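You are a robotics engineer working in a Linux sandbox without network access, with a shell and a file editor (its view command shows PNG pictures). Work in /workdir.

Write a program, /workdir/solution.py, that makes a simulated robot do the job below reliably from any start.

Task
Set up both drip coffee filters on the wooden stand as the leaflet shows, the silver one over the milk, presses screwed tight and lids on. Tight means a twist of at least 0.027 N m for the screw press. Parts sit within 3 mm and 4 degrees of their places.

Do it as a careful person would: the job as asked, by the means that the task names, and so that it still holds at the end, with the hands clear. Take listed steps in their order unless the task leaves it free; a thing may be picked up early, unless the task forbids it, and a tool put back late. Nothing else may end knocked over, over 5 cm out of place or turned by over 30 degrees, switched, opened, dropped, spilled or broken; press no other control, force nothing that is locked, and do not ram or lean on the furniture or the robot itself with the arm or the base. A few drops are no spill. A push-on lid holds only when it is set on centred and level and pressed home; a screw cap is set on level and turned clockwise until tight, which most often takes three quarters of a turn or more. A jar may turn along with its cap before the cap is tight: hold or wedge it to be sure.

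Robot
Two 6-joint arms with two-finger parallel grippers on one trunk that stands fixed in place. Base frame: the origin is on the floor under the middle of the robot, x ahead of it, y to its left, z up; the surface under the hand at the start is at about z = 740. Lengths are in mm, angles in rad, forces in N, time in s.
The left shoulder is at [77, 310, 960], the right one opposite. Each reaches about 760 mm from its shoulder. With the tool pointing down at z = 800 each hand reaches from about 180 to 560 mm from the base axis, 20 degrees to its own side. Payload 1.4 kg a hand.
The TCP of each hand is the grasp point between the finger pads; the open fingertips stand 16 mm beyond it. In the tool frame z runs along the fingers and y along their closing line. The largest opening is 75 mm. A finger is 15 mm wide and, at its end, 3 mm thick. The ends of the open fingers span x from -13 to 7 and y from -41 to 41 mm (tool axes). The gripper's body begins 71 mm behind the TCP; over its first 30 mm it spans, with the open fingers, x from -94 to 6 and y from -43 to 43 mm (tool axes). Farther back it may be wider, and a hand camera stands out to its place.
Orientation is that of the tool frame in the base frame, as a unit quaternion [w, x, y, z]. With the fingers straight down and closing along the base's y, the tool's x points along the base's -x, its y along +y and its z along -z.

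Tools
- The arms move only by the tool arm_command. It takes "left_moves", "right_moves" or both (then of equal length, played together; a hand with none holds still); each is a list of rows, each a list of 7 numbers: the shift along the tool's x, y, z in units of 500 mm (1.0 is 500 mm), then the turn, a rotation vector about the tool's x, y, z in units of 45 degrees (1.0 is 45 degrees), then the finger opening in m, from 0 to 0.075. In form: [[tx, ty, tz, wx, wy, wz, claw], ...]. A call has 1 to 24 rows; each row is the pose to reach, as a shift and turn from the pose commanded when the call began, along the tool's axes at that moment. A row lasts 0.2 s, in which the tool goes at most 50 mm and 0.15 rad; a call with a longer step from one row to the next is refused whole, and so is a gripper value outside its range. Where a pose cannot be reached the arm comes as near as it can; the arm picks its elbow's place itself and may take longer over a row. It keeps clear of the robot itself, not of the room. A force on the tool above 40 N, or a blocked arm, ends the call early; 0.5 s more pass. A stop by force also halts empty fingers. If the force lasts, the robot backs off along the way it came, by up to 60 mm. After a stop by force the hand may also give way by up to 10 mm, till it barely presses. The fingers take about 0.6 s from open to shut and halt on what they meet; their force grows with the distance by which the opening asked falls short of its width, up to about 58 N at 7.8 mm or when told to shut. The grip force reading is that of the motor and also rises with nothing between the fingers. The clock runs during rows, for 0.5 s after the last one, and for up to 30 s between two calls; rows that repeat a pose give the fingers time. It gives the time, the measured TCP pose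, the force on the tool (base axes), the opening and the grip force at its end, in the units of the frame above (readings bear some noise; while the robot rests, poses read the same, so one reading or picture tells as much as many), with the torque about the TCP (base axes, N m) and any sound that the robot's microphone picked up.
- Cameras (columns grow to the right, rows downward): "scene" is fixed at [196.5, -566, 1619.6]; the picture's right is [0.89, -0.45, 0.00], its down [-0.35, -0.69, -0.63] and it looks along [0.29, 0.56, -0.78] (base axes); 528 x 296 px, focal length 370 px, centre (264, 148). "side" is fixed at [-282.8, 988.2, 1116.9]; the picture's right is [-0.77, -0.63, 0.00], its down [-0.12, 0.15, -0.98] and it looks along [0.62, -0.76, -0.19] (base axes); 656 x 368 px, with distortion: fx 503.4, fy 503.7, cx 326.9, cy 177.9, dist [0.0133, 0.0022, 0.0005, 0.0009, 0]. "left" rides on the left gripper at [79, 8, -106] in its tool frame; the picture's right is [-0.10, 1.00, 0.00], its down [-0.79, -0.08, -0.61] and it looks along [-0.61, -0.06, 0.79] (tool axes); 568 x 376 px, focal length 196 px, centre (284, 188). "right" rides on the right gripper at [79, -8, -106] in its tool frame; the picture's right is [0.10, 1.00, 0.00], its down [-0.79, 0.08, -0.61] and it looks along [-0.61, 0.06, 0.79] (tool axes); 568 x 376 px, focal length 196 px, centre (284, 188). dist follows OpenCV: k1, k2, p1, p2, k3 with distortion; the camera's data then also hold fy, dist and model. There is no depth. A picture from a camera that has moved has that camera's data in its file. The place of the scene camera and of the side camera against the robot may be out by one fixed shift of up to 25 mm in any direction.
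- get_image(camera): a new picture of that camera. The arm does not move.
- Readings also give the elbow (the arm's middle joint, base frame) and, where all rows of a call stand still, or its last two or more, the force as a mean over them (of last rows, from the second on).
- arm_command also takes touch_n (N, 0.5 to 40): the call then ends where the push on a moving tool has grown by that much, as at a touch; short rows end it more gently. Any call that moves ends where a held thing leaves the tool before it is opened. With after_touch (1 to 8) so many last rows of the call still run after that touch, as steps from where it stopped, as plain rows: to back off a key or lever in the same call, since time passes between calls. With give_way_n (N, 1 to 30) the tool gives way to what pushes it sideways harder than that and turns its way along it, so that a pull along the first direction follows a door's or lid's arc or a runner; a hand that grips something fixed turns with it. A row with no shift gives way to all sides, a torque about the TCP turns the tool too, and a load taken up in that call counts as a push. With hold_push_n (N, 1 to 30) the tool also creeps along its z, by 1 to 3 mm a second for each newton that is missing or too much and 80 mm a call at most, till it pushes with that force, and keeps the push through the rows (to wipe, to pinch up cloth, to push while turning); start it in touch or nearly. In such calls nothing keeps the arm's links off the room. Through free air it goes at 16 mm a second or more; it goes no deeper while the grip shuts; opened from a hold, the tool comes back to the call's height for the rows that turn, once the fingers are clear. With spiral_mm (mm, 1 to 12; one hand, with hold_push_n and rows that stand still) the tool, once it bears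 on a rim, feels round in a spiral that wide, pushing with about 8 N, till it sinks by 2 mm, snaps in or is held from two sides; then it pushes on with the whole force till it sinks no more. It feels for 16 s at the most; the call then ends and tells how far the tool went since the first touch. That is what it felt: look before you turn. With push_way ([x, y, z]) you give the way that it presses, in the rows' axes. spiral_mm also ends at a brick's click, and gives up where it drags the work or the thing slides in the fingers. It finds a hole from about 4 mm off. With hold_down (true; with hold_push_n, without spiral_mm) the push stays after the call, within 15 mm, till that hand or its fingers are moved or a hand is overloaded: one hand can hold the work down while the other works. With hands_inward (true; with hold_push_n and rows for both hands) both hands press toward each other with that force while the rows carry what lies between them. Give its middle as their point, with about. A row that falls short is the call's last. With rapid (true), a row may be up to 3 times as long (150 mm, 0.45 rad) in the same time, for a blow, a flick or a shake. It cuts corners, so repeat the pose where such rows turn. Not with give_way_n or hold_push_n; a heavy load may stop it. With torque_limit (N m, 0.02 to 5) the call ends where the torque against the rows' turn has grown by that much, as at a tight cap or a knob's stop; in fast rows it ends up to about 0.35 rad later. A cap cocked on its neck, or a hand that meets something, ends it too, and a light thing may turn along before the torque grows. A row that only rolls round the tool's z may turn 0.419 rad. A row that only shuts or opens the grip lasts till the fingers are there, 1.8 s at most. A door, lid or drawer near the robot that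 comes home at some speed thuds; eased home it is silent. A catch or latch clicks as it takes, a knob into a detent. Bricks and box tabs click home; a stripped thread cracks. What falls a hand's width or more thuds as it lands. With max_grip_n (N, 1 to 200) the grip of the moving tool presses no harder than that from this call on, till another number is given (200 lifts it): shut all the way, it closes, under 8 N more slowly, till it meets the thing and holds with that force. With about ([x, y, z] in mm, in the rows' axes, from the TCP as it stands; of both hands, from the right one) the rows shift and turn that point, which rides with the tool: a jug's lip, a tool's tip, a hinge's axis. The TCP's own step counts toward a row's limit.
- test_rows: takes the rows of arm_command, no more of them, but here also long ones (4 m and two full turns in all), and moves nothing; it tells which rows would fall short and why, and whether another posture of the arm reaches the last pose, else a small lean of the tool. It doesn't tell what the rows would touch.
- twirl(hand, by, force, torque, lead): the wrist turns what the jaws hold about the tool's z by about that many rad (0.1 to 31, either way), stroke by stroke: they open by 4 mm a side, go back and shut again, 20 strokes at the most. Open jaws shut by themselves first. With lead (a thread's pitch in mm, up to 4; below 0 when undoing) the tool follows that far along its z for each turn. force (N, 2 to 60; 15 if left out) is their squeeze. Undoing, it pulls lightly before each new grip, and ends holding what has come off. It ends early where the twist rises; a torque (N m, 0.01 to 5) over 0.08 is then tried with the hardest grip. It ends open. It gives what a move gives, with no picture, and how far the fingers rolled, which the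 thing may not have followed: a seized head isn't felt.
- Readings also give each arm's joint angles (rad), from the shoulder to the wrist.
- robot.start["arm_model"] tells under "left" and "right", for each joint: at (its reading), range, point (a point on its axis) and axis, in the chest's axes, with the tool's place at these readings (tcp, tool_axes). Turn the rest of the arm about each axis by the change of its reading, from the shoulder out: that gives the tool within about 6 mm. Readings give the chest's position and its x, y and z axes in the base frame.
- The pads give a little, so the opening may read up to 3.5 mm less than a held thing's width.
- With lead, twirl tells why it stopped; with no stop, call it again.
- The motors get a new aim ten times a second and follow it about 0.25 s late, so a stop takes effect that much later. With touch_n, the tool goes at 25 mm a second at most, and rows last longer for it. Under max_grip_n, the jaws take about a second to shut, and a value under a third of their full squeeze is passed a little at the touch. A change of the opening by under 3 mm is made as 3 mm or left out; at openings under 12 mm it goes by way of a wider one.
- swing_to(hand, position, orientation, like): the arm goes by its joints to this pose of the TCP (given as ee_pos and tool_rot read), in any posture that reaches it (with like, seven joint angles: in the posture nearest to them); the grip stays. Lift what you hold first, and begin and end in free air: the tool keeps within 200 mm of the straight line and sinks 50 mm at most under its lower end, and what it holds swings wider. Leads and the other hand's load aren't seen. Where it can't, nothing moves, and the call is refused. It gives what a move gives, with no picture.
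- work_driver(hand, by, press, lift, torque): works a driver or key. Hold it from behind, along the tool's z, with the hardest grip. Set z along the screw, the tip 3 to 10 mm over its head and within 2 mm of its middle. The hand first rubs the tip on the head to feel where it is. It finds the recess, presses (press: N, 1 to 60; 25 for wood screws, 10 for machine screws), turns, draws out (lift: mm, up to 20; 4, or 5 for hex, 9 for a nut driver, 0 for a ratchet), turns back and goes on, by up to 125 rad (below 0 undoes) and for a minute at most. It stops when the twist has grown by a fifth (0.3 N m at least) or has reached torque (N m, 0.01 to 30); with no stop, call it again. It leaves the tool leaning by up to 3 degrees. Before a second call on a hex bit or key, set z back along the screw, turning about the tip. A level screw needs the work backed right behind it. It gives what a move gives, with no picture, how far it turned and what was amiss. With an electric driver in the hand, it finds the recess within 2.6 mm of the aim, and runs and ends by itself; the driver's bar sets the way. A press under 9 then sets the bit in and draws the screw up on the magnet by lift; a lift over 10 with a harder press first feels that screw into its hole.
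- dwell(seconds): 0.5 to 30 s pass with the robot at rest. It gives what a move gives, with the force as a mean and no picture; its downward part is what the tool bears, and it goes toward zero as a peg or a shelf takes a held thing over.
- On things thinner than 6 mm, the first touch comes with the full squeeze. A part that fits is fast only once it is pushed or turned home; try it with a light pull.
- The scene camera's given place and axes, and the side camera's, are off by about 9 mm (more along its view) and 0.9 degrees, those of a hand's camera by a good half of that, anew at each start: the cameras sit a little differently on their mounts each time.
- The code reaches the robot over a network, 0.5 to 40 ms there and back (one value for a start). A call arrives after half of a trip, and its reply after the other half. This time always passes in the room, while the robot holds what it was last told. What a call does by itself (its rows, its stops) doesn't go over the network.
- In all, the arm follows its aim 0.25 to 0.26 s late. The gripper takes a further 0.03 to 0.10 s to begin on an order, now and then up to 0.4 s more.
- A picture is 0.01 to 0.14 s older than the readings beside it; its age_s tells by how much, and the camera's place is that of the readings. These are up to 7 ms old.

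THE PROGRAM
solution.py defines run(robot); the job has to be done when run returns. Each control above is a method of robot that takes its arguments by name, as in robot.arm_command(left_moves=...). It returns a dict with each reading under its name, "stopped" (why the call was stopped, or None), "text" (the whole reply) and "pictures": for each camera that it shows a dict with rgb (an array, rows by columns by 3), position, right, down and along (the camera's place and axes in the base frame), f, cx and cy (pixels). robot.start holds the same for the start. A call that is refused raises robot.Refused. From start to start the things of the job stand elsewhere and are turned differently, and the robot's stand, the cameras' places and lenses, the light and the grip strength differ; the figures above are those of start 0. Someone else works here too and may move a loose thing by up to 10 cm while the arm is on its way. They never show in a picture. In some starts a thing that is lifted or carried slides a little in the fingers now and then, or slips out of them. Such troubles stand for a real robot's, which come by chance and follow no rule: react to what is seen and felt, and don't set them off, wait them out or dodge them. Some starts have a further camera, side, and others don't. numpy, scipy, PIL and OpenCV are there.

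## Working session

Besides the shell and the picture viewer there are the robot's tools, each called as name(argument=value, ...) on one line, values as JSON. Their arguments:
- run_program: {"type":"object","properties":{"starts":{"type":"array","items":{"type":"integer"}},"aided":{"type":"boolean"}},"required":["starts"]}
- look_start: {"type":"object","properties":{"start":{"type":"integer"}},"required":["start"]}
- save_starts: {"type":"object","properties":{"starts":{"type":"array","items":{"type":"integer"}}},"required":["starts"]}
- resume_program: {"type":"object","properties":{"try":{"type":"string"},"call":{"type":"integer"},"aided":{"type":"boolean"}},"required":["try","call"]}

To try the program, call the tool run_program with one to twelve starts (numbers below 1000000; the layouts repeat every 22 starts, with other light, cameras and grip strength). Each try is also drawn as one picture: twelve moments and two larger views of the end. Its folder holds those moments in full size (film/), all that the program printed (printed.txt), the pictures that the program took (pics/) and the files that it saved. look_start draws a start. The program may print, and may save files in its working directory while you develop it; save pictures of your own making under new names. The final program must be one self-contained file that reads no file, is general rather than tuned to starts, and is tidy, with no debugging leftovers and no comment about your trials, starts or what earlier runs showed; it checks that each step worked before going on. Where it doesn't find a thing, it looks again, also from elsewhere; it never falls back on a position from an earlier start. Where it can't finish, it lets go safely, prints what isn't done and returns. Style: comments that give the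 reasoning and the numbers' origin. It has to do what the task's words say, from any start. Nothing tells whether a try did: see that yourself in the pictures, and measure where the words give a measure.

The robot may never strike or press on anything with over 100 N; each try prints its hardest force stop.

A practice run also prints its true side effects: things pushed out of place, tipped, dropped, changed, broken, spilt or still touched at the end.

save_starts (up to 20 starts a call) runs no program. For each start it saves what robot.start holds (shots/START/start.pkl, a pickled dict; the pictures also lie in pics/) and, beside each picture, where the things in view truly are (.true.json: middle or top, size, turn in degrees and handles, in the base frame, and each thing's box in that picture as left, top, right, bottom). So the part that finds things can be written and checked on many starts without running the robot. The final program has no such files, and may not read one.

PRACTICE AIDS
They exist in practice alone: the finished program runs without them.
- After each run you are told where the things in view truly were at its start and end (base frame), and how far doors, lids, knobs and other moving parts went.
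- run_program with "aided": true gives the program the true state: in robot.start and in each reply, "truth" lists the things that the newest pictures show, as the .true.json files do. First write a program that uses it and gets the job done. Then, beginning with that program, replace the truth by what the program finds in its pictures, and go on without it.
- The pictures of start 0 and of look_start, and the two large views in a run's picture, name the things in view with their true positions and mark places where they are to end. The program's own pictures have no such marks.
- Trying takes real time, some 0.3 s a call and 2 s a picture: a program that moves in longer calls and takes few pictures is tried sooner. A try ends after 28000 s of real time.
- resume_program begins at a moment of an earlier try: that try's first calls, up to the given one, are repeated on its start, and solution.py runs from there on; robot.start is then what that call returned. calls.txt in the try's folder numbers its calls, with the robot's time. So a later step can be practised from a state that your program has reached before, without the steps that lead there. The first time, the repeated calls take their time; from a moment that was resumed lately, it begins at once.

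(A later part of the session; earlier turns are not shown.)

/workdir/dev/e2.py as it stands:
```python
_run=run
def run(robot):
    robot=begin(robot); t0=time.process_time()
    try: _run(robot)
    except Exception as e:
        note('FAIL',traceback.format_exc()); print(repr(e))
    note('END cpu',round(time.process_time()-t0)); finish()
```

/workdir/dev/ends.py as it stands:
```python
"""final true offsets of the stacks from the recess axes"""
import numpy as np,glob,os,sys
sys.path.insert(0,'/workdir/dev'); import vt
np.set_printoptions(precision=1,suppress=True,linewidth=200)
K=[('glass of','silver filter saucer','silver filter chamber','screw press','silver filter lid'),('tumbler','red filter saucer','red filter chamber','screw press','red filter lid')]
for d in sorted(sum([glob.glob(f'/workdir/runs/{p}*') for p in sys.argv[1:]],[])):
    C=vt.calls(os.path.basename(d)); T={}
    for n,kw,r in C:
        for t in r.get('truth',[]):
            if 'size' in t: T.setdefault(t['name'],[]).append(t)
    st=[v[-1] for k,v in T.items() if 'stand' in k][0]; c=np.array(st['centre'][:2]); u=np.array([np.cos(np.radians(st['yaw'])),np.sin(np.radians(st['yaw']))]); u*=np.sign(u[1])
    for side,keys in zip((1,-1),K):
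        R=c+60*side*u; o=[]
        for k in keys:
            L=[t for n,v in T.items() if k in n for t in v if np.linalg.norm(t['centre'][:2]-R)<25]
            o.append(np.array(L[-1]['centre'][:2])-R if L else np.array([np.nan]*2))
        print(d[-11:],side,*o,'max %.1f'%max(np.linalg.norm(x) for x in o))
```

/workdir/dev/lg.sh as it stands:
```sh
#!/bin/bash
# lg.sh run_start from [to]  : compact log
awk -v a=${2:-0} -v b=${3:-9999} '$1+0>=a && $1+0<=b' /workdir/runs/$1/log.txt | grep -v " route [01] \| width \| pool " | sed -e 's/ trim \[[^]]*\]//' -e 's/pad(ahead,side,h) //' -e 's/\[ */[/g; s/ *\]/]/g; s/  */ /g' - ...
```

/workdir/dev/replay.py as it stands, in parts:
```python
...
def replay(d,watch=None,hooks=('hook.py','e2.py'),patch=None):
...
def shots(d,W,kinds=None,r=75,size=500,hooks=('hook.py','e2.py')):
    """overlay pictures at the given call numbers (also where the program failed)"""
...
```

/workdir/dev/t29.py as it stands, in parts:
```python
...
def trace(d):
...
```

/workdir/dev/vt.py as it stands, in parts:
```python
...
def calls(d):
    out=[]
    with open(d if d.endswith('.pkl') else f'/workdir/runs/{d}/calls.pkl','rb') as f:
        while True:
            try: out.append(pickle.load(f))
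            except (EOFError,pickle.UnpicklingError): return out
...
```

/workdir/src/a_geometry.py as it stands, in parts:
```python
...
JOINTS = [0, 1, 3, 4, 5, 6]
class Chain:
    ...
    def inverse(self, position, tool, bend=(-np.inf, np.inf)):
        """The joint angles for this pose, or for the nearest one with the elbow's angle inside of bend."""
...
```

run_program(starts=[41,42,34,38,44,45,46,47,48,49], aided=true)

```text
start 41: the program ran to its end; ended at 1266 s after 778 calls; force stops 0; side effects: none; picture: runs/027_start41/film.png
truly, at the start (base frame, mm): wooden coffee stand middle [500.0, 31.0, 750.0], turned 107.0 degrees; glass of condensed milk middle [656.0, 161.0, 786.0], turned -32.0 degrees; silver filter saucer middle [450.0, -229.0, 756.0], turned -34.0 degrees; silver filter chamber middle [581.0, 385.0, 774.0], turned 109.0 degrees; silver filter lid middle [493.0, 335.0, 760.0], turned -170.0 degrees; empty coffee tumbler middle [580.0, -169.0, 787.0], turned -146.0 degrees; red filter saucer middle [491.0, 247.0, 756.0], turned -91.0 degrees; red filter chamber middle [580.0, -395.0, 774.0], turned -39.0 degrees; red filter lid middle [497.0, -382.0, 760.0], turned -90.0 degrees; screw press middle [567.0, 311.0, 764.0], turned -91.0 degrees; screw press middle [643.0, -291.0, 764.0], turned 75.0 degrees; drip filter board middle [572.0, -312.0, 744.0], turned -90.0 degrees; coffee glass board middle [567.0, 311.0, 744.0], turned -91.0 degrees
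truly, at the end (base frame, mm): wooden coffee stand middle [500.0, 31.0, 750.0], turned 107.0 degrees; glass of condensed milk middle [482.0, 88.0, 792.0], turned -39.0 degrees; silver filter saucer middle [482.0, 88.0, 835.0], turned -40.0 degrees; silver filter chamber middle [483.0, 88.0, 861.0], turned 14.0 degrees; silver filter lid middle [484.0, 88.0, 894.0], turned 161.0 degrees; empty coffee tumbler middle [516.0, -26.0, 792.0], turned -129.0 degrees; red filter saucer middle [517.0, -26.0, 835.0], turned -130.0 degrees; red filter chamber middle [517.0, -26.0, 861.0], turned 23.0 degrees; red filter lid middle [518.0, -26.0, 894.0], turned -49.0 degrees; screw press middle [483.0, 88.0, 868.0], turned 180.0 degrees; screw press middle [517.0, -26.0, 868.0], turned 86.0 degrees; blue washing trug middle [585.0, -567.0, 782.0], turned 180.0 degrees; yellow t-shirt middle [594.0, -570.0, 777.0], its own corners (two of the hem, then the upper outer ends) [[590.0, -491.0, 746.0], [598.0, -563.0, 746.0], [496.0, -619.0, 746.0], [671.0, -516.0, 746.0]], the middle of its top edge [571.0, -654.0, 750.0], 21% lying open; coffee glass board middle [567.0, 311.0, 744.0], turned -91.0 degrees; drip filter board middle [572.0, -312.0, 744.0], turned -90.0 degrees
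Setback: the silver filter's glass isn't where it was.
Both filters are set up.

start 42: the program ran to its end; ended at 1940 s after 1321 calls; force stops 0; side effects: ph chamber0 on the floor; picture: runs/027_start42/film.png
truly, at the start (base frame, mm): wooden coffee stand middle [510.0, 29.0, 750.0], turned -26.0 degrees; glass of condensed milk middle [664.0, 220.0, 787.0], turned 91.0 degrees; silver filter saucer middle [485.0, -165.0, 756.0], turned -56.0 degrees; silver filter chamber middle [542.0, 493.0, 771.0], turned -125.0 degrees; silver filter lid middle [519.0, 378.0, 760.0], turned 170.0 degrees; empty coffee tumbler middle [596.0, -133.0, 789.0], turned -163.0 degrees; red filter saucer middle [453.0, 251.0, 756.0], turned -125.0 degrees; red filter chamber middle [691.0, -324.0, 774.0], turned -29.0 degrees; red filter lid middle [477.0, -277.0, 760.0], turned 112.0 degrees; screw press middle [640.0, 356.0, 764.0], turned -105.0 degrees; screw press middle [572.0, -262.0, 764.0], turned -90.0 degrees; coffee glass board middle [543.0, 348.0, 744.0], turned -83.0 degrees; yellow t-shirt middle [594.0, -520.0, 777.0], its own corners (two of the hem, then the upper outer ends) [[590.0, -441.0, 746.0], [598.0, -513.0, 746.0], [496.0, -569.0, 746.0], [671.0, -466.0, 746.0]], the middle of its top edge [571.0, -604.0, 750.0], 21% lying open; blue washing trug middle [585.0, -517.0, 782.0], turned 180.0 degrees
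truly, at the end (base frame, mm): wooden coffee stand middle [510.0, 29.0, 750.0], turned -26.0 degrees; glass of condensed milk middle [457.0, 55.0, 792.0], turned 67.0 degrees; silver filter saucer middle [458.0, 56.0, 835.0], turned -32.0 degrees; silver filter chamber middle [1296.0, 601.0, 26.0], turned -39.0 degrees; silver filter lid middle [519.0, 378.0, 760.0], turned 170.0 degrees; empty coffee tumbler middle [562.0, 1.0, 792.0], turned -149.0 degrees; red filter saucer middle [563.0, 2.0, 835.0], turned -148.0 degrees; red filter chamber middle [564.0, 2.0, 861.0], turned 5.0 degrees; red filter lid middle [477.0, -277.0, 760.0], turned 112.0 degrees; screw press middle [640.0, 356.0, 764.0], turned -105.0 degrees; screw press middle [572.0, -262.0, 764.0], turned -90.0 degrees; coffee glass board middle [543.0, 348.0, 744.0], turned -83.0 degrees; blue washing trug middle [585.0, -517.0, 782.0], turned 180.0 degrees; yellow t-shirt middle [594.0, -520.0, 777.0], its own corners (two of the hem, then the upper outer ends) [[590.0, -441.0, 746.0], [598.0, -513.0, 746.0], [496.0, -569.0, 746.0], [671.0, -466.0, 746.0]], the middle of its top edge [571.0, -604.0, 750.0], 21% lying open; drip filter board middle [572.0, -262.0, 744.0], turned -90.0 degrees
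Setback: the left arm was stopped: stopped in row 5 (left hand): the held thing left the tool; the commanded pose is now the measured one.
Setback: the silver filter's chamber wasn't found.
Setback: the silver filter's chamber wasn't found.
Setback: the silver filter's chamber wasn't found.
Setback: the silver filter's chamber wasn't found.
Setback: the silver filter's chamber wasn't found.
Setback: the silver filter's chamber wasn't found.
Setback: the silver filter's chamber wasn't found.
Setback: the silver filter's chamber wasn't found.
Not done: the silver filter's chamber isn't in its place.
Not done: the red filter's press isn't in its place.
Not done: the silver filter's press isn't in its place.
Not done: the red filter's lid isn't in its place.
Not done: the silver filter's lid isn't in its place.

start 34: the program ran to its end; ended at 1313 s after 825 calls; force stops 0; side effects: none; picture: runs/027_start34/film.png
truly, at the start (base frame, mm): wooden coffee stand middle [527.0, -26.0, 750.0], turned 156.0 degrees; glass of condensed milk middle [633.0, 173.0, 789.0], turned 143.0 degrees; silver filter saucer middle [523.0, -211.0, 756.0], turned 78.0 degrees; silver filter chamber middle [637.0, 298.0, 774.0], turned 173.0 degrees; silver filter lid middle [520.0, 397.0, 760.0], turned 26.0 degrees; empty coffee tumbler middle [709.0, -298.0, 787.0], turned 145.0 degrees; red filter saucer middle [478.0, 181.0, 756.0], turned -78.0 degrees; red filter chamber middle [603.0, -401.0, 774.0], turned 161.0 degrees; red filter lid middle [451.0, -384.0, 760.0], turned 91.0 degrees; screw press middle [462.0, 297.0, 764.0], turned -127.0 degrees; screw press middle [504.0, -310.0, 764.0], turned -142.0 degrees; coffee glass board middle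 [556.0, 290.0, 744.0], turned -98.0 degrees; blue washing trug middle [585.0, -567.0, 782.0], turned 180.0 degrees; yellow t-shirt middle [594.0, -570.0, 777.0], its own corners (two of the hem, then the upper outer ends) [[590.0, -491.0, 746.0], [598.0, -563.0, 746.0], [496.0, -619.0, 746.0], [671.0, -516.0, 746.0]], the middle of its top edge [571.0, -654.0, 750.0], 21% lying open; drip filter board middle [572.0, -312.0, 744.0], turned -90.0 degrees
truly, at the end (base frame, mm): wooden coffee stand middle [527.0, -26.0, 750.0], turned 156.0 degrees; glass of condensed milk middle [473.0, -2.0, 792.0], turned 117.0 degrees; silver filter saucer middle [472.0, -1.0, 835.0], turned 94.0 degrees; silver filter chamber middle [473.0, -2.0, 861.0], turned 128.0 degrees; silver filter lid middle [472.0, -3.0, 894.0], turned -23.0 degrees; empty coffee tumbler middle [581.0, -51.0, 792.0], turned 169.0 degrees; red filter saucer middle [582.0, -51.0, 835.0], turned -101.0 degrees; red filter chamber middle [583.0, -51.0, 861.0], turned -116.0 degrees; red filter lid middle [584.0, -50.0, 894.0], turned 128.0 degrees; screw press middle [473.0, -2.0, 868.0], turned -170.0 degrees; screw press middle [583.0, -51.0, 868.0], turned -118.0 degrees; coffee glass board middle [556.0, 290.0, 744.0], turned -98.0 degrees; blue washing trug middle [585.0, -567.0, 782.0], turned 180.0 degrees; yellow t-shirt middle [594.0, -570.0, 777.0], its own corners (two of the hem, then the upper outer ends) [[590.0, -491.0, 746.0], [598.0, -563.0, 746.0], [496.0, -619.0, 746.0], [671.0, -516.0, 746.0]], the middle of its top edge [571.0, -654.0, 750.0], 21% lying open; drip filter board middle [572.0, -312.0, 744.0], turned -90.0 degrees
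Both filters are set up.

start 38: the program ran to its end; ended at 1187 s after 767 calls; force stops 0; side effects: none; picture: runs/027_start38/film.png
truly, at the start (base frame, mm): wooden coffee stand middle [506.0, -94.0, 750.0], turned -15.0 degrees; glass of condensed milk middle [560.0, 171.0, 789.0], turned 5.0 degrees; silver filter saucer middle [437.0, -324.0, 754.0], turned 21.0 degrees; silver filter chamber middle [662.0, 223.0, 774.0], turned 144.0 degrees; silver filter lid middle [487.0, 346.0, 760.0], turned -96.0 degrees; empty coffee tumbler middle [651.0, -234.0, 789.0], turned -90.0 degrees; red filter saucer middle [453.0, 168.0, 756.0], turned -109.0 degrees; red filter chamber middle [671.0, -311.0, 774.0], turned 16.0 degrees; red filter lid middle [453.0, -428.0, 760.0], turned -89.0 degrees; screw press middle [573.0, 285.0, 764.0], turned 176.0 degrees; screw press middle [640.0, -457.0, 764.0], turned -35.0 degrees; drip filter board middle [572.0, -362.0, 744.0], turned -90.0 degrees; coffee glass board middle [545.0, 205.0, 744.0], turned -109.0 degrees
truly, at the end (base frame, mm): wooden coffee stand middle [506.0, -94.0, 750.0], turned -15.0 degrees; glass of condensed milk middle [448.0, -77.0, 792.0], turned -27.0 degrees; silver filter saucer middle [449.0, -78.0, 835.0], turned 62.0 degrees; silver filter chamber middle [449.0, -79.0, 861.0], turned 96.0 degrees; silver filter lid middle [448.0, -78.0, 894.0], turned -147.0 degrees; empty coffee tumbler middle [562.0, -109.0, 792.0], turned -78.0 degrees; red filter saucer middle [564.0, -108.0, 835.0], turned -149.0 degrees; red filter chamber middle [564.0, -109.0, 861.0], turned 28.0 degrees; red filter lid middle [565.0, -109.0, 894.0], turned -50.0 degrees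; screw press middle [449.0, -79.0, 868.0], turned 123.0 degrees; drip filter board middle [572.0, -362.0, 744.0], turned -90.0 degrees; blue washing trug middle [585.0, -617.0, 782.0], turned 180.0 degrees; yellow t-shirt middle [594.0, -620.0, 777.0], its own corners (two of the hem, then the upper outer ends) [[590.0, -541.0, 746.0], [598.0, -613.0, 746.0], [496.0, -669.0, 746.0], [671.0, -566.0, 746.0]], the middle of its top edge [571.0, -704.0, 750.0], 21% lying open; coffee glass board middle [545.0, 205.0, 744.0], turned -109.0 degrees
Both filters are set up.

start 44: the program ran to its end; ended at 1770 s after 1084 calls; force stops 0; side effects: none; picture: runs/027_start44/film.png
truly, at the start (base frame, mm): wooden coffee stand middle [475.0, -27.0, 750.0], turned 171.0 degrees; glass of condensed milk middle [628.0, 272.0, 789.0], turned -165.0 degrees; silver filter saucer middle [542.0, -183.0, 756.0], turned 147.0 degrees; silver filter chamber middle [620.0, 400.0, 774.0], turned 61.0 degrees; silver filter lid middle [460.0, 390.0, 760.0], turned -117.0 degrees; empty coffee tumbler middle [649.0, -217.0, 789.0], turned -23.0 degrees; red filter saucer middle [490.0, 215.0, 756.0], turned -79.0 degrees; red filter chamber middle [571.0, -356.0, 774.0], turned 41.0 degrees; red filter lid middle [475.0, -347.0, 760.0], turned -55.0 degrees; screw press middle [666.0, 190.0, 764.0], turned -105.0 degrees; screw press middle [668.0, -314.0, 764.0], turned -29.0 degrees; coffee glass board middle [552.0, 293.0, 744.0], turned -79.0 degrees; yellow t-shirt middle [594.0, -570.0, 777.0], its own corners (two of the hem, then the upper outer ends) [[590.0, -491.0, 746.0], [598.0, -563.0, 746.0], [496.0, -619.0, 746.0], [671.0, -516.0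, 746.0]], the middle of its top edge [571.0, -654.0, 750.0], 21% lying open; blue washing trug middle [585.0, -567.0, 782.0], turned 180.0 degrees
truly, at the end (base frame, mm): wooden coffee stand middle [475.0, -27.0, 750.0], turned 171.0 degrees; glass of condensed milk middle [417.0, -17.0, 792.0], turned 154.0 degrees; silver filter saucer middle [417.0, -17.0, 835.0], turned 180.0 degrees; silver filter chamber middle [417.0, -17.0, 861.0], turned 5.0 degrees; silver filter lid middle [417.0, -18.0, 894.0], turned -173.0 degrees; empty coffee tumbler middle [533.0, -36.0, 792.0], turned 18.0 degrees; red filter saucer middle [533.0, -38.0, 835.0], turned -94.0 degrees; red filter chamber middle [533.0, -39.0, 861.0], turned 82.0 degrees; red filter lid middle [532.0, -39.0, 894.0], turned -20.0 degrees; screw press middle [417.0, -17.0, 868.0], turned -140.0 degrees; screw press middle [533.0, -39.0, 868.0], turned 9.0 degrees; coffee glass board middle [552.0, 293.0, 744.0], turned -79.0 degrees; blue washing trug middle [585.0, -567.0, 782.0], turned 180.0 degrees; yellow t-shirt middle [594.0, -570.0, 777.0], its own corners (two of the hem, then the upper outer ends) [[590.0, -491.0, 746.0], [598.0, -563.0, 746.0], [496.0, -619.0, 746.0], [671.0, -516.0, 746.0]], the middle of its top edge [571.0, -654.0, 750.0], 21% lying open; drip filter board middle [572.0, -312.0, 744.0], turned -90.0 degrees
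Setback: the fingers didn't come to the red filter's glass.
Setback: the fingers didn't come to the red filter's glass.
Setback: the fingers didn't come to the red filter's glass.
Setback: the right arm was stopped: stopped in row 5 (right hand): the held thing left the tool; the commanded pose is now the measured one.
Setback: the silver filter's press isn't to be seen in its chamber.
Setback: the silver filter's press isn't to be seen in its chamber.
Both filters are set up.

start 45: the program ran to its end; ended at 1300 s after 798 calls; force stops 0; side effects: none; picture: runs/027_start45/film.png
truly, at the start (base frame, mm): wooden coffee stand middle [457.0, 56.0, 750.0], turned 55.0 degrees; glass of condensed milk middle [665.0, 315.0, 789.0], turned -163.0 degrees; silver filter saucer middle [439.0, -211.0, 754.0], turned -140.0 degrees; silver filter chamber middle [622.0, 427.0, 774.0], turned -179.0 degrees; silver filter lid middle [540.0, 275.0, 760.0], turned -120.0 degrees; empty coffee tumbler middle [649.0, -263.0, 789.0], turned -65.0 degrees; red filter saucer middle [439.0, 311.0, 754.0], turned 10.0 degrees; red filter chamber middle [565.0, -172.0, 774.0], turned 42.0 degrees; red filter lid middle [481.0, -345.0, 760.0], turned 149.0 degrees; screw press middle [491.0, 439.0, 764.0], turned -171.0 degrees; screw press middle [649.0, -174.0, 764.0], turned 69.0 degrees; coffee glass board middle [572.0, 350.0, 744.0], turned -90.0 degrees; drip filter board middle [572.0, -262.0, 744.0], turned -90.0 degrees
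truly, at the end (base frame, mm): wooden coffee stand middle [457.0, 56.0, 750.0], turned 55.0 degrees; glass of condensed milk middle [493.0, 105.0, 792.0], turned 169.0 degrees; silver filter saucer middle [492.0, 104.0, 835.0], turned -101.0 degrees; silver filter chamber middle [492.0, 104.0, 861.0], turned 134.0 degrees; silver filter lid middle [492.0, 105.0, 894.0], turned -142.0 degrees; empty coffee tumbler middle [423.0, 7.0, 792.0], turned -61.0 degrees; red filter saucer middle [423.0, 6.0, 835.0], turned -40.0 degrees; red filter chamber middle [422.0, 7.0, 861.0], turned 45.0 degrees; red filter lid middle [421.0, 6.0, 894.0], turned -153.0 degrees; screw press middle [492.0, 104.0, 868.0], turned 143.0 degrees; screw press middle [422.0, 7.0, 868.0], turned 75.0 degrees; blue washing trug middle [585.0, -517.0, 782.0], turned 180.0 degrees; yellow t-shirt middle [594.0, -520.0, 777.0], its own corners (two of the hem, then the upper outer ends) [[590.0, -441.0, 746.0], [598.0, -513.0, 746.0], [496.0, -569.0, 746.0], [671.0, -466.0, 746.0]], the middle of its top edge [571.0, -604.0, 750.0], 21% lying open; coffee glass board middle [572.0, 350.0, 744.0], turned -90.0 degrees; drip filter board middle [572.0, -262.0, 744.0], turned -90.0 degrees
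Setback: the red filter's glass isn't where it was.
Both filters are set up.

start 46: the program ran to its end; ended at 1640 s after 1111 calls; force stops 0; side effects: none; picture: runs/027_start46/film.png
truly, at the start (base frame, mm): wooden coffee stand middle [549.0, -19.0, 750.0], turned -176.0 degrees; glass of condensed milk middle [647.0, 200.0, 789.0], turned -143.0 degrees; silver filter saucer middle [532.0, -172.0, 754.0], turned -101.0 degrees; silver filter chamber middle [642.0, 442.0, 771.0], turned 109.0 degrees; silver filter lid middle [520.0, 438.0, 759.0], turned 155.0 degrees; empty coffee tumbler middle [628.0, -211.0, 789.0], turned 164.0 degrees; red filter saucer middle [461.0, 299.0, 756.0], turned 58.0 degrees; red filter chamber middle [638.0, -407.0, 774.0], turned -180.0 degrees; red filter lid middle [501.0, -363.0, 760.0], turned 164.0 degrees; screw press middle [488.0, 199.0, 764.0], turned -9.0 degrees; screw press middle [572.0, -312.0, 764.0], turned -90.0 degrees; coffee glass board middle [579.0, 299.0, 744.0], turned -91.0 degrees; yellow t-shirt middle [594.0, -570.0, 777.0], its own corners (two of the hem, then the upper outer ends) [[590.0, -491.0, 746.0], [598.0, -563.0, 746.0], [496.0, -619.0, 746.0], [671.0, -516.0, 746.0]], the middle of its top edge [571.0, -654.0, 750.0], 21% lying open; blue washing trug middle [585.0, -567.0, 782.0], turned 180.0 degrees; drip filter board middle [572.0, -312.0, 744.0], turned -90.0 degrees
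truly, at the end (base frame, mm): wooden coffee stand middle [549.0, -19.0, 750.0], turned -176.0 degrees; glass of condensed milk middle [608.0, -15.0, 792.0], turned -165.0 degrees; silver filter saucer middle [608.0, -15.0, 835.0], turned -99.0 degrees; silver filter chamber middle [609.0, -16.0, 861.0], turned 67.0 degrees; silver filter lid middle [608.0, -15.0, 894.0], turned 99.0 degrees; empty coffee tumbler middle [489.0, -22.0, 792.0], turned -172.0 degrees; red filter saucer middle [491.0, -21.0, 835.0], turned 17.0 degrees; red filter chamber middle [492.0, -21.0, 861.0], turned -90.0 degrees; red filter lid middle [493.0, -20.0, 894.0], turned -154.0 degrees; screw press middle [609.0, -16.0, 868.0], turned -10.0 degrees; screw press middle [492.0, -21.0, 868.0], turned -68.0 degrees; blue washing trug middle [585.0, -567.0, 782.0], turned 180.0 degrees; yellow t-shirt middle [594.0, -570.0, 777.0], its own corners (two of the hem, then the upper outer ends) [[590.0, -491.0, 746.0], [598.0, -563.0, 746.0], [496.0, -619.0, 746.0], [671.0, -516.0, 746.0]], the middle of its top edge [571.0, -654.0, 750.0], 21% lying open; drip filter board middle [572.0, -312.0, 744.0], turned -90.0 degrees; coffee glass board middle [579.0, 299.0, 744.0], turned -91.0 degrees
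Setback: the red filter's press isn't where it was.
Setback: the red filter's press isn't to be seen in its chamber.
Setback: the red filter's press isn't to be seen in its chamber.
Both filters are set up.

start 47: the program ran to its end; ended at 1244 s after 784 calls; force stops 0; side effects: none; picture: runs/027_start47/film.png
truly, at the start (base frame, mm): wooden coffee stand middle [489.0, 55.0, 750.0], turned -167.0 degrees; glass of condensed milk middle [665.0, 300.0, 789.0], turned -163.0 degrees; silver filter saucer middle [522.0, -145.0, 756.0], turned -18.0 degrees; silver filter chamber middle [599.0, 476.0, 772.0], turned -127.0 degrees; silver filter lid middle [448.0, 462.0, 759.0], turned 69.0 degrees; empty coffee tumbler middle [710.0, -179.0, 787.0], turned -104.0 degrees; red filter saucer middle [453.0, 335.0, 756.0], turned 148.0 degrees; red filter chamber middle [666.0, -342.0, 774.0], turned 90.0 degrees; red filter lid middle [560.0, -257.0, 760.0], turned -118.0 degrees; screw press middle [655.0, 385.0, 764.0], turned -78.0 degrees; screw press middle [647.0, -261.0, 764.0], turned -100.0 degrees; yellow t-shirt middle [594.0, -520.0, 777.0], its own corners (two of the hem, then the upper outer ends) [[590.0, -441.0, 746.0], [598.0, -513.0, 746.0], [496.0, -569.0, 746.0], [671.0, -466.0, 746.0]], the middle of its top edge [571.0, -604.0, 750.0], 21% lying open; coffee glass board middle [561.0, 337.0, 744.0], turned -93.0 degrees; blue washing trug middle [585.0, -517.0, 782.0], turned 180.0 degrees; drip filter board middle [572.0, -262.0, 744.0], turned -90.0 degrees
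truly, at the end (base frame, mm): wooden coffee stand middle [489.0, 55.0, 750.0], turned -167.0 degrees; glass of condensed milk middle [548.0, 68.0, 792.0], turned 170.0 degrees; silver filter saucer middle [550.0, 68.0, 835.0], turned 14.0 degrees; silver filter chamber middle [551.0, 68.0, 861.0], turned -165.0 degrees; silver filter lid middle [552.0, 68.0, 894.0], turned 23.0 degrees; empty coffee tumbler middle [431.0, 41.0, 792.0], turned -76.0 degrees; red filter saucer middle [432.0, 40.0, 835.0], turned 102.0 degrees; red filter chamber middle [432.0, 41.0, 861.0], turned 134.0 degrees; red filter lid middle [431.0, 40.0, 894.0], turned -80.0 degrees; screw press middle [551.0, 68.0, 868.0], turned -107.0 degrees; screw press middle [432.0, 41.0, 868.0], turned -72.0 degrees; blue washing trug middle [585.0, -517.0, 782.0], turned 180.0 degrees; yellow t-shirt middle [594.0, -520.0, 777.0], its own corners (two of the hem, then the upper outer ends) [[590.0, -441.0, 746.0], [598.0, -513.0, 746.0], [496.0, -569.0, 746.0], [671.0, -466.0, 746.0]], the middle of its top edge [571.0, -604.0, 750.0], 21% lying open; coffee glass board middle [561.0, 337.0, 744.0], turned -93.0 degrees; drip filter board middle [572.0, -262.0, 744.0], turned -90.0 degrees
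Setback: the right arm was stopped: stopped in row 4 (right hand): the held thing left the tool; the commanded pose is now the measured one.
Both filters are set up.

start 48: the program ran to its end; ended at 1998 s after 1240 calls; force stops 0; side effects: none; picture: runs/027_start48/film.png
truly, at the start (base frame, mm): wooden coffee stand middle [558.0, -4.0, 750.0], turned 56.0 degrees; glass of condensed milk middle [576.0, 218.0, 789.0], turned 36.0 degrees; silver filter saucer middle [497.0, -247.0, 756.0], turned -90.0 degrees; silver filter chamber middle [647.0, 398.0, 774.0], turned -90.0 degrees; silver filter lid middle [454.0, 416.0, 760.0], turned -38.0 degrees; empty coffee tumbler middle [714.0, -213.0, 786.0], turned 147.0 degrees; red filter saucer middle [440.0, 213.0, 756.0], turned -112.0 degrees; red filter chamber middle [707.0, -378.0, 772.0], turned -117.0 degrees; red filter lid middle [453.0, -356.0, 760.0], turned 67.0 degrees; screw press middle [442.0, 298.0, 764.0], turned 97.0 degrees; screw press middle [561.0, -397.0, 764.0], turned 91.0 degrees; blue washing trug middle [585.0, -567.0, 782.0], turned 180.0 degrees; yellow t-shirt middle [594.0, -570.0, 777.0], its own corners (two of the hem, then the upper outer ends) [[590.0, -491.0, 746.0], [598.0, -563.0, 746.0], [496.0, -619.0, 746.0], [671.0, -516.0, 746.0]], the middle of its top edge [571.0, -654.0, 750.0], 21% lying open; coffee glass board middle [558.0, 303.0, 744.0], turned -94.0 degrees; drip filter board middle [572.0, -312.0, 744.0], turned -90.0 degrees
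truly, at the end (base frame, mm): wooden coffee stand middle [558.0, -4.0, 750.0], turned 56.0 degrees; glass of condensed milk middle [590.0, 46.0, 792.0], turned 19.0 degrees; silver filter saucer middle [497.0, -247.0, 756.0], turned -90.0 degrees; silver filter chamber middle [647.0, 398.0, 774.0], turned -90.0 degrees; silver filter lid middle [454.0, 416.0, 760.0], turned -38.0 degrees; empty coffee tumbler middle [414.0, -9.0, 768.0], turned -140.0 degrees; red filter saucer middle [440.0, 213.0, 756.0], turned -112.0 degrees; red filter chamber middle [707.0, -378.0, 772.0], turned -117.0 degrees; red filter lid middle [453.0, -356.0, 760.0], turned 67.0 degrees; screw press middle [442.0, 298.0, 764.0], turned 97.0 degrees; screw press middle [561.0, -397.0, 764.0], turned 91.0 degrees; blue washing trug middle [585.0, -567.0, 782.0], turned 180.0 degrees; yellow t-shirt middle [594.0, -570.0, 777.0], its own corners (two of the hem, then the upper outer ends) [[590.0, -491.0, 746.0], [598.0, -563.0, 746.0], [496.0, -619.0, 746.0], [671.0, -516.0, 746.0]], the middle of its top edge [571.0, -654.0, 750.0], 21% lying open; coffee glass board middle [558.0, 303.0, 744.0], turned -94.0 degrees; drip filter board middle [572.0, -312.0, 744.0], turned -90.0 degrees
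Setback: the right arm was stopped: stopped in row 7 (right hand): the held thing left the tool; the commanded pose is now the measured one.
Setback: the red filter's glass wasn't found.
Setback: the red filter's glass wasn't found.
Setback: the red filter's glass wasn't found.
Setback: the red filter's glass wasn't found.
Setback: the red filter's glass wasn't found.
Setback: the red filter's glass wasn't found.
Setback: the red filter's glass wasn't found.
Setback: the red filter's glass wasn't found.
Not done: the red filter's glass isn't in its place.
Not done: the silver filter's saucer isn't in its place.
Not done: the red filter's saucer isn't in its place.
Not done: the silver filter's chamber isn't in its place.
Not done: the red filter's chamber isn't in its place.
Not done: the silver filter's press isn't in its place.
Not done: the red filter's press isn't in its place.
Not done: the silver filter's lid isn't in its place.
Not done: the red filter's lid isn't in its place.

start 49: the program ran to its end; ended at 1103 s after 689 calls; force stops 0; side effects: none; picture: runs/027_start49/film.png
truly, at the start (base frame, mm): wooden coffee stand middle [462.0, -34.0, 750.0], turned 81.0 degrees; glass of condensed milk middle [575.0, 159.0, 789.0], turned -89.0 degrees; silver filter saucer middle [507.0, -247.0, 756.0], turned -112.0 degrees; silver filter chamber middle [458.0, 359.0, 774.0], turned -105.0 degrees; silver filter lid middle [548.0, 389.0, 760.0], turned -18.0 degrees; empty coffee tumbler middle [685.0, -258.0, 789.0], turned 84.0 degrees; red filter saucer middle [445.0, 237.0, 756.0], turned -163.0 degrees; red filter chamber middle [571.0, -364.0, 774.0], turned -164.0 degrees; red filter lid middle [487.0, -412.0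, 760.0], turned -92.0 degrees; screw press middle [636.0, 225.0, 764.0], turned 166.0 degrees; screw press middle [676.0, -355.0, 764.0], turned -96.0 degrees; coffee glass board middle [541.0, 270.0, 744.0], turned -97.0 degrees; blue washing trug middle [585.0, -617.0, 782.0], turned 180.0 degrees; yellow t-shirt middle [594.0, -620.0, 777.0], its own corners (two of the hem, then the upper outer ends) [[590.0, -541.0, 746.0], [598.0, -613.0, 746.0], [496.0, -669.0, 746.0], [671.0, -566.0, 746.0]], the middle of its top edge [571.0, -704.0, 750.0], 21% lying open; drip filter board middle [565.0, -345.0, 744.0], turned -92.0 degrees
truly, at the end (base frame, mm): wooden coffee stand middle [462.0, -34.0, 750.0], turned 81.0 degrees; glass of condensed milk middle [470.0, 25.0, 792.0], turned -109.0 degrees; silver filter saucer middle [472.0, 24.0, 835.0], turned -87.0 degrees; silver filter chamber middle [472.0, 24.0, 861.0], turned -163.0 degrees; silver filter lid middle [473.0, 23.0, 894.0], turned -61.0 degrees; empty coffee tumbler middle [453.0, -92.0, 792.0], turned 104.0 degrees; red filter saucer middle [454.0, -92.0, 835.0], turned 152.0 degrees; red filter chamber middle [453.0, -92.0, 861.0], turned -148.0 degrees; red filter lid middle [454.0, -91.0, 894.0], turned -51.0 degrees; screw press middle [472.0, 24.0, 868.0], turned 123.0 degrees; screw press middle [453.0, -92.0, 868.0], turned -82.0 degrees; drip filter board middle [565.0, -345.0, 744.0], turned -92.0 degrees; coffee glass board middle [541.0, 270.0, 744.0], turned -97.0 degrees; blue washing trug middle [585.0, -617.0, 782.0], turned 180.0 degrees; yellow t-shirt middle [594.0, -620.0, 777.0], its own corners (two of the hem, then the upper outer ends) [[590.0, -541.0, 746.0], [598.0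, -613.0, 746.0], [496.0, -669.0, 746.0], [671.0, -566.0, 746.0]], the middle of its top edge [571.0, -704.0, 750.0], 21% lying open
Both filters are set up.
```

```bash
cd /workdir && cp -r src src_027; python dev/ends.py 027 | awk '{print $1,$2,$NF}' | tr '\n' ';'; echo; for s in 42 44 47 48; do echo == $s; W=140 dev/lg.sh 027_start$s | grep -B7 -m1 "held thing left"; done
```

```text
027_start34 1 1.4;027_start34 -1 2.2;027_start38 1 1.5;027_start38 -1 2.0;027_start41 1 1.6;027_start41 -1 1.6;027_start42 1 2.1;027_start42 -1 2.6;027_start44 1 1.4;027_start44 -1 3.5;027_start45 1 1.6;027_start45 -1 1.8;027_start46 1 1.2;027_start46 -1 5.0;027_start47 1 4.6;027_start47 -1 2.1;027_start48 1 1.6;027_start48 -1 nan;027_start49 1 2.8;027_start49 -1 2.7;
== 42
162 222s route -20 1
163 228s route -23 1
165 231s sight a0.78 [-3.9 3. 1.7] t13/14
167 233s sight a0.82 [-3.9 3. 2.] t14/14
169 234s sight a0.84 [-3.8 3. 2.1] t14/14
169 234s grasp miss [1.8 1.9 3.4]
173 238s hold a0.89 [2.4 -0.1 37.8] tilt 31.0 0.2 [-3. 3.2 3.] t14/14
174 240s SETBACK the left arm was stopped: stopped in row 5 (left hand): the held thing left the tool; the commanded pose is now the measure
== 44
244 381s sight a0.71 [1.5 -0.3 1.4] t0/0
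246 383s sight a0.54 [0.5 -0.6 3.3] t1/0
246 383s grasp miss [-2.9 0.9 -10.4]
249 386s sight a0.49 [0.9 -0.8 5.6] t1/0
249 386s grasp miss [-3. -0.4 -3.8]
252 388s sight a0.46 [1.8 -0.4 8.2] t1/0
252 388s grasp miss [0.5 -2.7 -0.4]
255 394s SETBACK the right arm was stopped: stopped in row 5 (right hand): the held thing left the tool; the commanded pose is now the measu
== 47
70 105s route -15 1
71 111s route -15 1
73 115s sight a0.57 [0. -4. 1.7] t15/17
75 117s sight a0.68 [-0.8 -4.7 2.3] t15/17
77 118s sight a0.65 [-1.2 -5.1 2.6] t15/17
77 118s grasp miss [0.5 1. 0.]
81 122s hold a0.64 [0.6 -0.2 58.1] tilt 70.1 0.2 [2.7 -7.6 28.5] t9/13
82 125s SETBACK the right arm was stopped: stopped in row 4 (right hand): the held thing left the tool; the commanded pose is now the measur
== 48
90 144s plan red glass [(0.1, 0.2, 'right', 30), (0.1, 8.9, 'left', 30), (0.1, 0.2, 'right', 30)]
90 144s route -6 1
92 149s sight a0.73 [-1.3 0.9 -0.2] t0/0
94 151s sight a0.78 [-0.8 1.1 -0.2] t0/0
96 153s sight a0.78 [-0.5 1.3 -0.2] t0/0
96 153s grasp miss [-0.2 -1.4 -0.6]
100 157s hold a0.78 [-1.3 -0.1 57.5] tilt 29.9 0.1 [-0.1 2.1 2.] t0/0
101 160s SETBACK the right arm was stopped: stopped in row 7 (right hand): the held thing left the tool; the commanded pose is now the measu
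```

```bash
cd /workdir && cat > dev/t31.py <<'E'
"""all 'held thing left' stops: where the hand was"""
import sys,numpy as np,glob,os; sys.path.insert(0,'/workdir/dev'); import vt
np.set_printoptions(precision=0,suppress=True,linewidth=200)
for d in sorted(sum([glob.glob(f'/workdir/runs/{p}*') for p in sys.argv[1:]],[])):
    C=vt.calls(os.path.basename(d))
    for i,(n,kw,r) in enumerate(C):
        if r.get('stopped') and 'held thing' in r['stopped']:
            h='left' if 'left_moves' in kw else 'right'; p=next(C[j][2] for j in range(i-1,0,-1) if C[j][0]=='arm_command')
            print(d[-11:],i,h,'rows',len(kw[h+'_moves']),r['stopped'][:18],'from',np.array(p[h+'_ee_pos']),p[h+'_grip_width'],p[h+'_gripper_force'],'to',np.array(r[h+'_ee_pos']),r[h+'_grip_width'],'t',p['time_s'],r['time_s'],{k:v for k,v in r.items() if 'sound' in k or 'hear' in k})
E
python dev/t31.py 024 025 026 027
```

```text
025_start22 622 right rows 1 stopped in row 1 ( from [424. -17. 903.] 23.4 0.1 to [423. -18. 904.] 0.0 t 1079.7 1081.2 {}
026_start36 756 right rows 24 stopped in row 17  from [ 460. -366.  808.] 12.4 19.8 to [ 493. -232.  968.] 0.0 t 1208.7 1212.6 {'heard': 'thud'}
026_start37 857 left rows 1 stopped in row 1 ( from [446.  62. 894.] 23.2 0.0 to [451.  61. 897.] 0.0 t 1357.9 1359.6 {}
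026_start43 55 left rows 20 stopped in row 6 ( from [581. 179. 848.] 54.9 20.8 to [588. 177. 936.] 15.9 t 85.3 88.1 {}
027_start42 174 left rows 24 stopped in row 5 ( from [544. 492. 806.] 51.0 18.6 to [545. 492. 885.] 35.4 t 238.5 240.1 {}
027_start44 255 right rows 6 stopped in row 5 ( from [ 654. -214.  843.] 53.6 17.2 to [ 661. -214.  877.] 22.1 t 391.4 394.1 {}
027_start47 82 right rows 24 stopped in row 4 ( from [ 713. -178.  842.] 54.6 16.1 to [ 720. -176.  916.] 26.9 t 122.4 124.6 {}
027_start48 101 right rows 23 stopped in row 7 ( from [362.  78. 831.] 55.4 16.8 to [375.  76. 932.] 25.8 t 157.0 160.2 {}
```

```bash
cd /workdir && W=140 dev/lg.sh 027_start48 30 103; echo; W=140 dev/lg.sh 027_start44 40 300 | grep -v "plan\|route\|surveyed"
```

```text
46 63s surveyed [0.6 0.6 -0.3] t0/0 [1.5 -0.7 2.] t14/14 [0.2 -1.4 1.3] t0/0 [0.2 0.5 0.8] t0/0 [1.3 1.8 0.3] t0/0 [2.6 -2.7 0.4] t17/17 [0.
46 63s plan silver glass [(0.8, 1.2, 'left', 40), (0.1, 10.4, 'left', 30), (0.8, 1.2, 'left', 40)]
46 63s route -18 1
48 82s sight a0.75 [0.7 0.6 -0.2] t0/0
50 84s sight a0.77 [0.7 0.7 0.1] t0/0
52 86s sight a0.80 [1. 0.6 0.3] t0/0
52 86s grasp miss [0.3 -0.4 1.2]
56 91s hold a0.84 [0.4 0.2 59.2] tilt 40.0 -0.1 [2.5 0. 3.4] t0/0
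58 96s hold a0.84 [1.2 0.1 59.8] tilt 40.4 -0.5 [1.7 -0.7 3.] t0/1
58 96s seat rel [1. -0.6 35.1] true [-0.6 -0. 34.] t0.5/1 a 0.79 F [0.3 -0.2 -1.1]
60 98s hold a0.84 [1.7 0. 59.3] tilt 40.0 -0.2 [0.9 -0.8 2.9] t0/1
60 98s seat rel [-0.4 1.4 16.] true [-1.1 0.9 15.] t0.5/1 a 0.76 F [0.8 -1.2 -1.2]
62 100s hold a0.84 [1.7 -0.1 59.2] tilt 40.2 -0.2 [1.2 -1.1 4.5] t0/1
62 100s seat rel [-1.8 -0.4 14.6] true [-1.5 -0.5 14.] t1.0/1 a 0.76 F [1.9 -0.9 -0.9]
64 101s hold a0.84 [1.4 -0. 59.] tilt 41.0 -0.4 [1.5 -1.6 4.5] t0/1
64 101s seat rel [1.5 0.4 15.1] true [0.3 0.4 14.] t0.6/1 a 0.76 F [1.1 0.4 -2.2]
66 102s hold a0.85 [1.3 -0.1 59.] tilt 41.3 -0.4 [2.3 -0.4 3.6] t0/1
66 102s seat rel [-0.4 -0.6 14.2] true [-1.5 -0.5 13.] t0.7/1 a 0.76 F [-1.3 -0.9 -1.7]
68 104s hold a0.73 [1.5 -0.3 59.] tilt 41.1 -0.2 [6.9 -3.1 4.2] t4/1
68 104s seat rel [3.8 -0.3 2.] true [-0.2 -0.9 -0.] t4.6/1 a 0.80 F [-1.5 1.6 -0.1]
68 104s felt -0.5
72 109s seated rel [-0.4 -0.6 -0.1] true [-1.5 -0.5 -0.] t0.2/0 a 0.77 0.70 F [1.2 0.2 -0.6]
72 109s plan red glass [(8.8, 8.2, 'right', 65), (4.4, inf, 'right', 75), (inf, 0.2, 'right', 30)]
72 109s spot inf (290.0, -240.0, 740.0)
72 109s spot 23.9 (360.0, 80.0, 740.0)
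72 109s route -13 1
73 116s route -16 1
75 120s sight a0.69 [0.1 -0.9 2.7] t12/14
77 122s sight a0.68 [0.6 -1. 2.9] t12/14
79 124s sight a0.61 [0.7 -0.9 3.1] t12/14
79 124s grasp miss [0.1 -2. -1.5]
83 128s hold a0.60 [0.1 -0.2 56.6] tilt 70.0 0.2 [2.3 -1.6 6.1] t11/14
86 137s hold a0.72 [0.1 -0.3 57.] tilt 70.4 -0.4 [0.3 2.1 -0.4] t0/2
90 144s plan red glass [(0.1, 0.2, 'right', 30), (0.1, 8.9, 'left', 30), (0.1, 0.2, 'right', 30)]
90 144s route -6 1
92 149s sight a0.73 [-1.3 0.9 -0.2] t0/0
94 151s sight a0.78 [-0.8 1.1 -0.2] t0/0
96 153s sight a0.78 [-0.5 1.3 -0.2] t0/0
96 153s grasp miss [-0.2 -1.4 -0.6]
100 157s hold a0.78 [-1.3 -0.1 57.5] tilt 29.9 0.1 [-0.1 2.1 2.] t0/0
101 160s SETBACK the right arm was stopped: stopped in row 7 (right hand): the held thing left the tool; the commanded pose is now the measu
103 163s route -44 1

47 80s sight a0.60 [1.6 -0.2 1.1] t0/0
49 82s sight a0.67 [1.3 -0.5 1.5] t1/0
51 84s sight a0.51 [0.8 -0.7 2.9] t0/0
51 84s grasp miss [-1.6 -1.4 -7.1]
54 86s sight a0.65 [1.3 -0.6 2.7] t0/0
54 86s grasp miss [-0.1 -0.9 11.3]
57 89s sight a0.54 [1.4 -0.6 3.5] t0/0
57 89s grasp miss [-3.2 -0.6 -10.5]
60 92s sight a0.59 [1.6 -0.6 3.3] t0/0
60 92s grasp miss [5.4 3. 11.3]
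63 95s sight a0.51 [1.5 -0.6 4.1] t0/0
63 95s grasp miss [-4.1 -0.8 -13.5]
64 97s SETBACK the fingers didn't come to the red glass
110 162s stand 0.76
112 178s sight a0.62 [1.5 -0.1 1.1] t0/0
114 180s sight a0.68 [1.6 -0.3 1.4] t0/0
116 182s sight a0.58 [0.7 -0.5 3.3] t1/0
116 182s grasp miss [-1.7 -1. -8.1]
119 185s sight a0.61 [1.1 -0.5 3.2] t1/0
119 185s grasp miss [3.6 0.9 15.5]
122 187s sight a0.69 [0.6 -0.6 3.4] t1/0
122 187s grasp miss [1.1 -0.8 -5.6]
125 190s sight a0.60 [0.5 -0.7 4.4] t1/0
125 190s grasp miss [-2.3 1.5 -5.4]
128 193s sight a0.62 [0.8 -0.7 4.3] t1/0
128 193s grasp miss [4.1 0.2 15.9]
129 194s SETBACK the fingers didn't come to the red glass
175 259s stand 0.76
177 277s sight a0.61 [1.8 -0.1 0.9] t0/0
179 279s sight a0.71 [1.8 -0.2 1.1] t0/0
181 281s sight a0.52 [2.4 -0.1 2.5] t0/0
181 281s grasp miss [-4.1 -0.9 -8.5]
184 284s sight a0.63 [3.4 -0.1 2.] t0/0
184 284s grasp miss [2.2 1.3 12.3]
187 287s sight a0.51 [3.4 -0.2 2.6] t0/0
187 287s grasp miss [-0.8 0.1 -8.]
190 290s sight a0.45 [3.3 -0.4 4.1] t0/0
190 290s grasp miss [-0.7 0.1 -8.7]
193 293s sight a0.48 [3.4 -0.5 6.2] t0/0
193 293s grasp miss [-1.4 0.8 -5.5]
194 295s SETBACK the fingers didn't come to the red glass
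240 359s stand 0.76
242 379s sight a0.60 [1.8 -0.2 1.1] t0/0
244 381s sight a0.71 [1.5 -0.3 1.4] t0/0
246 383s sight a0.54 [0.5 -0.6 3.3] t1/0
246 383s grasp miss [-2.9 0.9 -10.4]
249 386s sight a0.49 [0.9 -0.8 5.6] t1/0
249 386s grasp miss [-3. -0.4 -3.8]
252 388s sight a0.46 [1.8 -0.4 8.2] t1/0
252 388s grasp miss [0.5 -2.7 -0.4]
255 394s SETBACK the right arm was stopped: stopped in row 5 (right hand): the held thing left the tool; the commanded pose is now the measu
```

```bash
cd /workdir && grep " plan " runs/027_start44/log.txt | head -5 | cut -c1-150; python - <<'E'
import sys; sys.path.insert(0,'/workdir/dev')
from t29 import *
np.set_printoptions(precision=0,suppress=True,linewidth=200)
for i,h,P,e,c,r in trace('027_start44'):
    if 46<=i<=64 or 113<=i<=129:
        q=np.array(r[h+'_joint angles'])[JOINTS]
        print(i,len(P),'cmd',c.inverse(*P[-1])*1e3,'cmd-q',e,'pos',np.array(r[h+'_ee_pos']),'cmdpos',P[-1][0],'F',r[h+'_contact_force'])
E
```

```text
45 60s plan red filter's glass [(0.8, 1.2, 'right', 40), (0.8, 1.2, 'right', 40), (11.4, 0.2, 'right', 30)]
110 162s plan red filter's glass [(0.8, 1.2, 'right', 40), (0.8, 1.2, 'right', 40), (11.4, 0.2, 'right', 30)]
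175 259s plan red filter's glass [(0.8, 1.2, 'right', 40), (0.8, 1.2, 'right', 40), (11.4, 0.2, 'right', 30)]
240 359s plan red filter's glass [(0.8, 1.2, 'right', 40), (0.8, 1.2, 'right', 40), (11.4, 0.2, 'right', 30)]
303 461s plan red filter's glass [(0.8, 1.2, 'right', 40), (0.8, 1.2, 'right', 40), (11.7, 0.2, 'right', 30)]
46 16 cmd [ 156.  766. 1267.  401. 1601.   31.] cmd-q [  2.  14. -14.  -6.   8.   5.] pos [ 622. -215.  885.] cmdpos [ 625. -214.  883.] F [-0.7, -0.3, -0.7]
48 6 cmd [ 142.  882. 1264.  275. 1594.   32.] cmd-q [  1.  15. -15. -13.   2.   2.] pos [ 637. -220.  837.] cmdpos [ 642. -219.  835.] F [-1.6, 0.5, 1.2]
50 6 cmd [ 151.  942. 1241.  232. 1586.   23.] cmd-q [  4.  19. -21.  -9.   1.  -5.] pos [ 643. -214.  816.] cmdpos [ 649. -212.  815.] F [-1.2, -0.6, 0.2]
52 5 cmd [ 152.  884. 1240.  273. 1596.   28.] cmd-q [  5.  -8. -22.  18.   8.  -0.] pos [ 645. -215.  834.] cmdpos [ 648. -213.  843.] F [0.6, -0.4, -0.1]
53 4 cmd [ 154.  932. 1212.  283. 1597.   35.] cmd-q [  6.  23. -34.  14.   9.   7.] pos [ 644. -214.  827.] cmdpos [ 648. -212.  824.] F [-2.9, 0.1, -0.2]
55 4 cmd [ 154.  940. 1204.  307. 1601.   19.] cmd-q [  2.  22. -28.  10.   4.  -4.] pos [ 641. -214.  823.] cmdpos [ 644. -213.  820.] F [-1.0, -0.9, 0.7]
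56 4 cmd [ 157.  973. 1184.  284. 1590.   32.] cmd-q [  3.  24. -31.  -2.  -5.   2.] pos [ 644. -212.  813.] cmdpos [ 650. -208.  811.] F [-0.9, -0.5, 0.6]
58 5 cmd [ 144.  909. 1185.  322. 1586.   22.] cmd-q [ -4. -14. -16.   3.   1.  -4.] pos [ 645. -215.  829.] cmdpos [ 651. -216.  843.] F [-0.6, 0.9, -0.9]
59 4 cmd [ 158.  966. 1141.  333. 1600.   34.] cmd-q [  4.  17. -23.  12.  12.   4.] pos [ 651. -210.  828.] cmdpos [ 653. -209.  825.] F [-1.6, 0.3, 0.8]
61 4 cmd [ 144.  923. 1190.  317. 1604.   19.] cmd-q [ -4. -16.  -4.  -6.   7.  -4.] pos [ 645. -216.  822.] cmdpos [ 649. -219.  833.] F [1.2, 0.6, 0.3]
62 4 cmd [ 148.  975. 1186.  296. 1592.   30.] cmd-q [ -0.  17. -15.  -6.   0.   4.] pos [ 644. -215.  812.] cmdpos [ 647. -215.  808.] F [-0.4, -0.3, 0.5]
64 6 cmd [ 143.  900. 1209.  310. 1586.   33.] cmd-q [ -2. -20.  -1.  -2.  -1.   3.] pos [ 645. -216.  829.] cmdpos [ 648. -217.  841.] F [0.7, -0.3, 0.0]
113 6 cmd [ 144.  877. 1259.  269. 1596.   13.] cmd-q [  1.  10. -19. -15.  11. -15.] pos [ 638. -218.  837.] cmdpos [ 645. -219.  841.] F [-1.6, 0.7, -0.7]
115 6 cmd [ 156.  944. 1217.  245. 1607.   20.] cmd-q [  8.  17. -36.   2.  17.  -8.] pos [ 645. -214.  818.] cmdpos [ 653. -212.  821.] F [-1.2, 0.2, 0.1]
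117 5 cmd [ 158.  871. 1262.  232. 1616.    9.] cmd-q [  6. -16. -17.   2.  12. -10.] pos [ 646. -215.  832.] cmdpos [ 652. -213.  848.] F [1.2, 0.1, -0.5]
118 3 cmd [ 159.  918. 1225.  249. 1604.   21.] cmd-q [  5.  21. -40.  20.   7.  -2.] pos [ 648. -212.  832.] cmdpos [ 653. -209.  833.] F [-2.2, -0.1, 0.3]
120 4 cmd [ 146.  914. 1260.  245. 1599.   24.] cmd-q [  3.  13. -23.  15.  12.  -4.] pos [ 643. -217.  824.] cmdpos [ 645. -217.  823.] F [1.1, -0.4, -0.3]
121 4 cmd [ 158.  940. 1248.  211. 1611.   14.] cmd-q [  6.   8. -19. -11.  18.  -9.] pos [ 644. -214.  812.] cmdpos [ 651. -212.  816.] F [-0.9, -0.3, 1.1]
123 5 cmd [ 161.  878. 1272.  238. 1614.   15.] cmd-q [  6. -24.  -0.   2.  17.  -8.] pos [ 644. -212.  826.] cmdpos [ 647. -211.  840.] F [1.9, 0.8, -0.5]
124 4 cmd [ 162.  918. 1278.  208. 1615.   16.] cmd-q [  7.  14. -15.   4.  18.  -8.] pos [ 644. -212.  820.] cmdpos [ 646. -211.  818.] F [-0.4, -0.6, 0.2]
126 5 cmd [ 148.  858. 1285.  226. 1618.    9.] cmd-q [ -0. -22. -12.   6.  12. -12.] pos [ 644. -218.  832.] cmdpos [ 649. -220.  848.] F [0.1, 1.0, -0.8]
127 3 cmd [ 151.  900. 1261.  211. 1605.   14.] cmd-q [  1.  13. -24.   0.   5.  -7.] pos [ 648. -215.  833.] cmdpos [ 653. -215.  834.] F [-1.8, 0.0, 0.1]
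129 4 cmd [ 145.  898. 1290.  225. 1599.   24.] cmd-q [ -2.  10. -16.   7.   7.  -4.] pos [ 641. -217.  824.] cmdpos [ 642. -218.  823.] F [-0.2, 0.2, -0.5]
```

```bash
cd /workdir && cat > dev/t32.py <<'E'
import sys; sys.path.insert(0,'/workdir/dev')
import replay,cv2,numpy as np
d=sys.argv[1]; W=list(map(int,sys.argv[2].split(','))); r=int(sys.argv[3]) if len(sys.argv)>3 else 110
ims,log=replay.shots(d,W,r=r,size=520)
while len(ims)%2: ims.append(ims[0]*0)
cv2.imwrite('/workdir/pics/a.png',np.vstack([np.hstack(ims[i:i+2]) for i in range(0,len(ims),2)])[...,::-1])
E
python dev/t32.py 027_start44 47,49,51,54
```

```text
done
```

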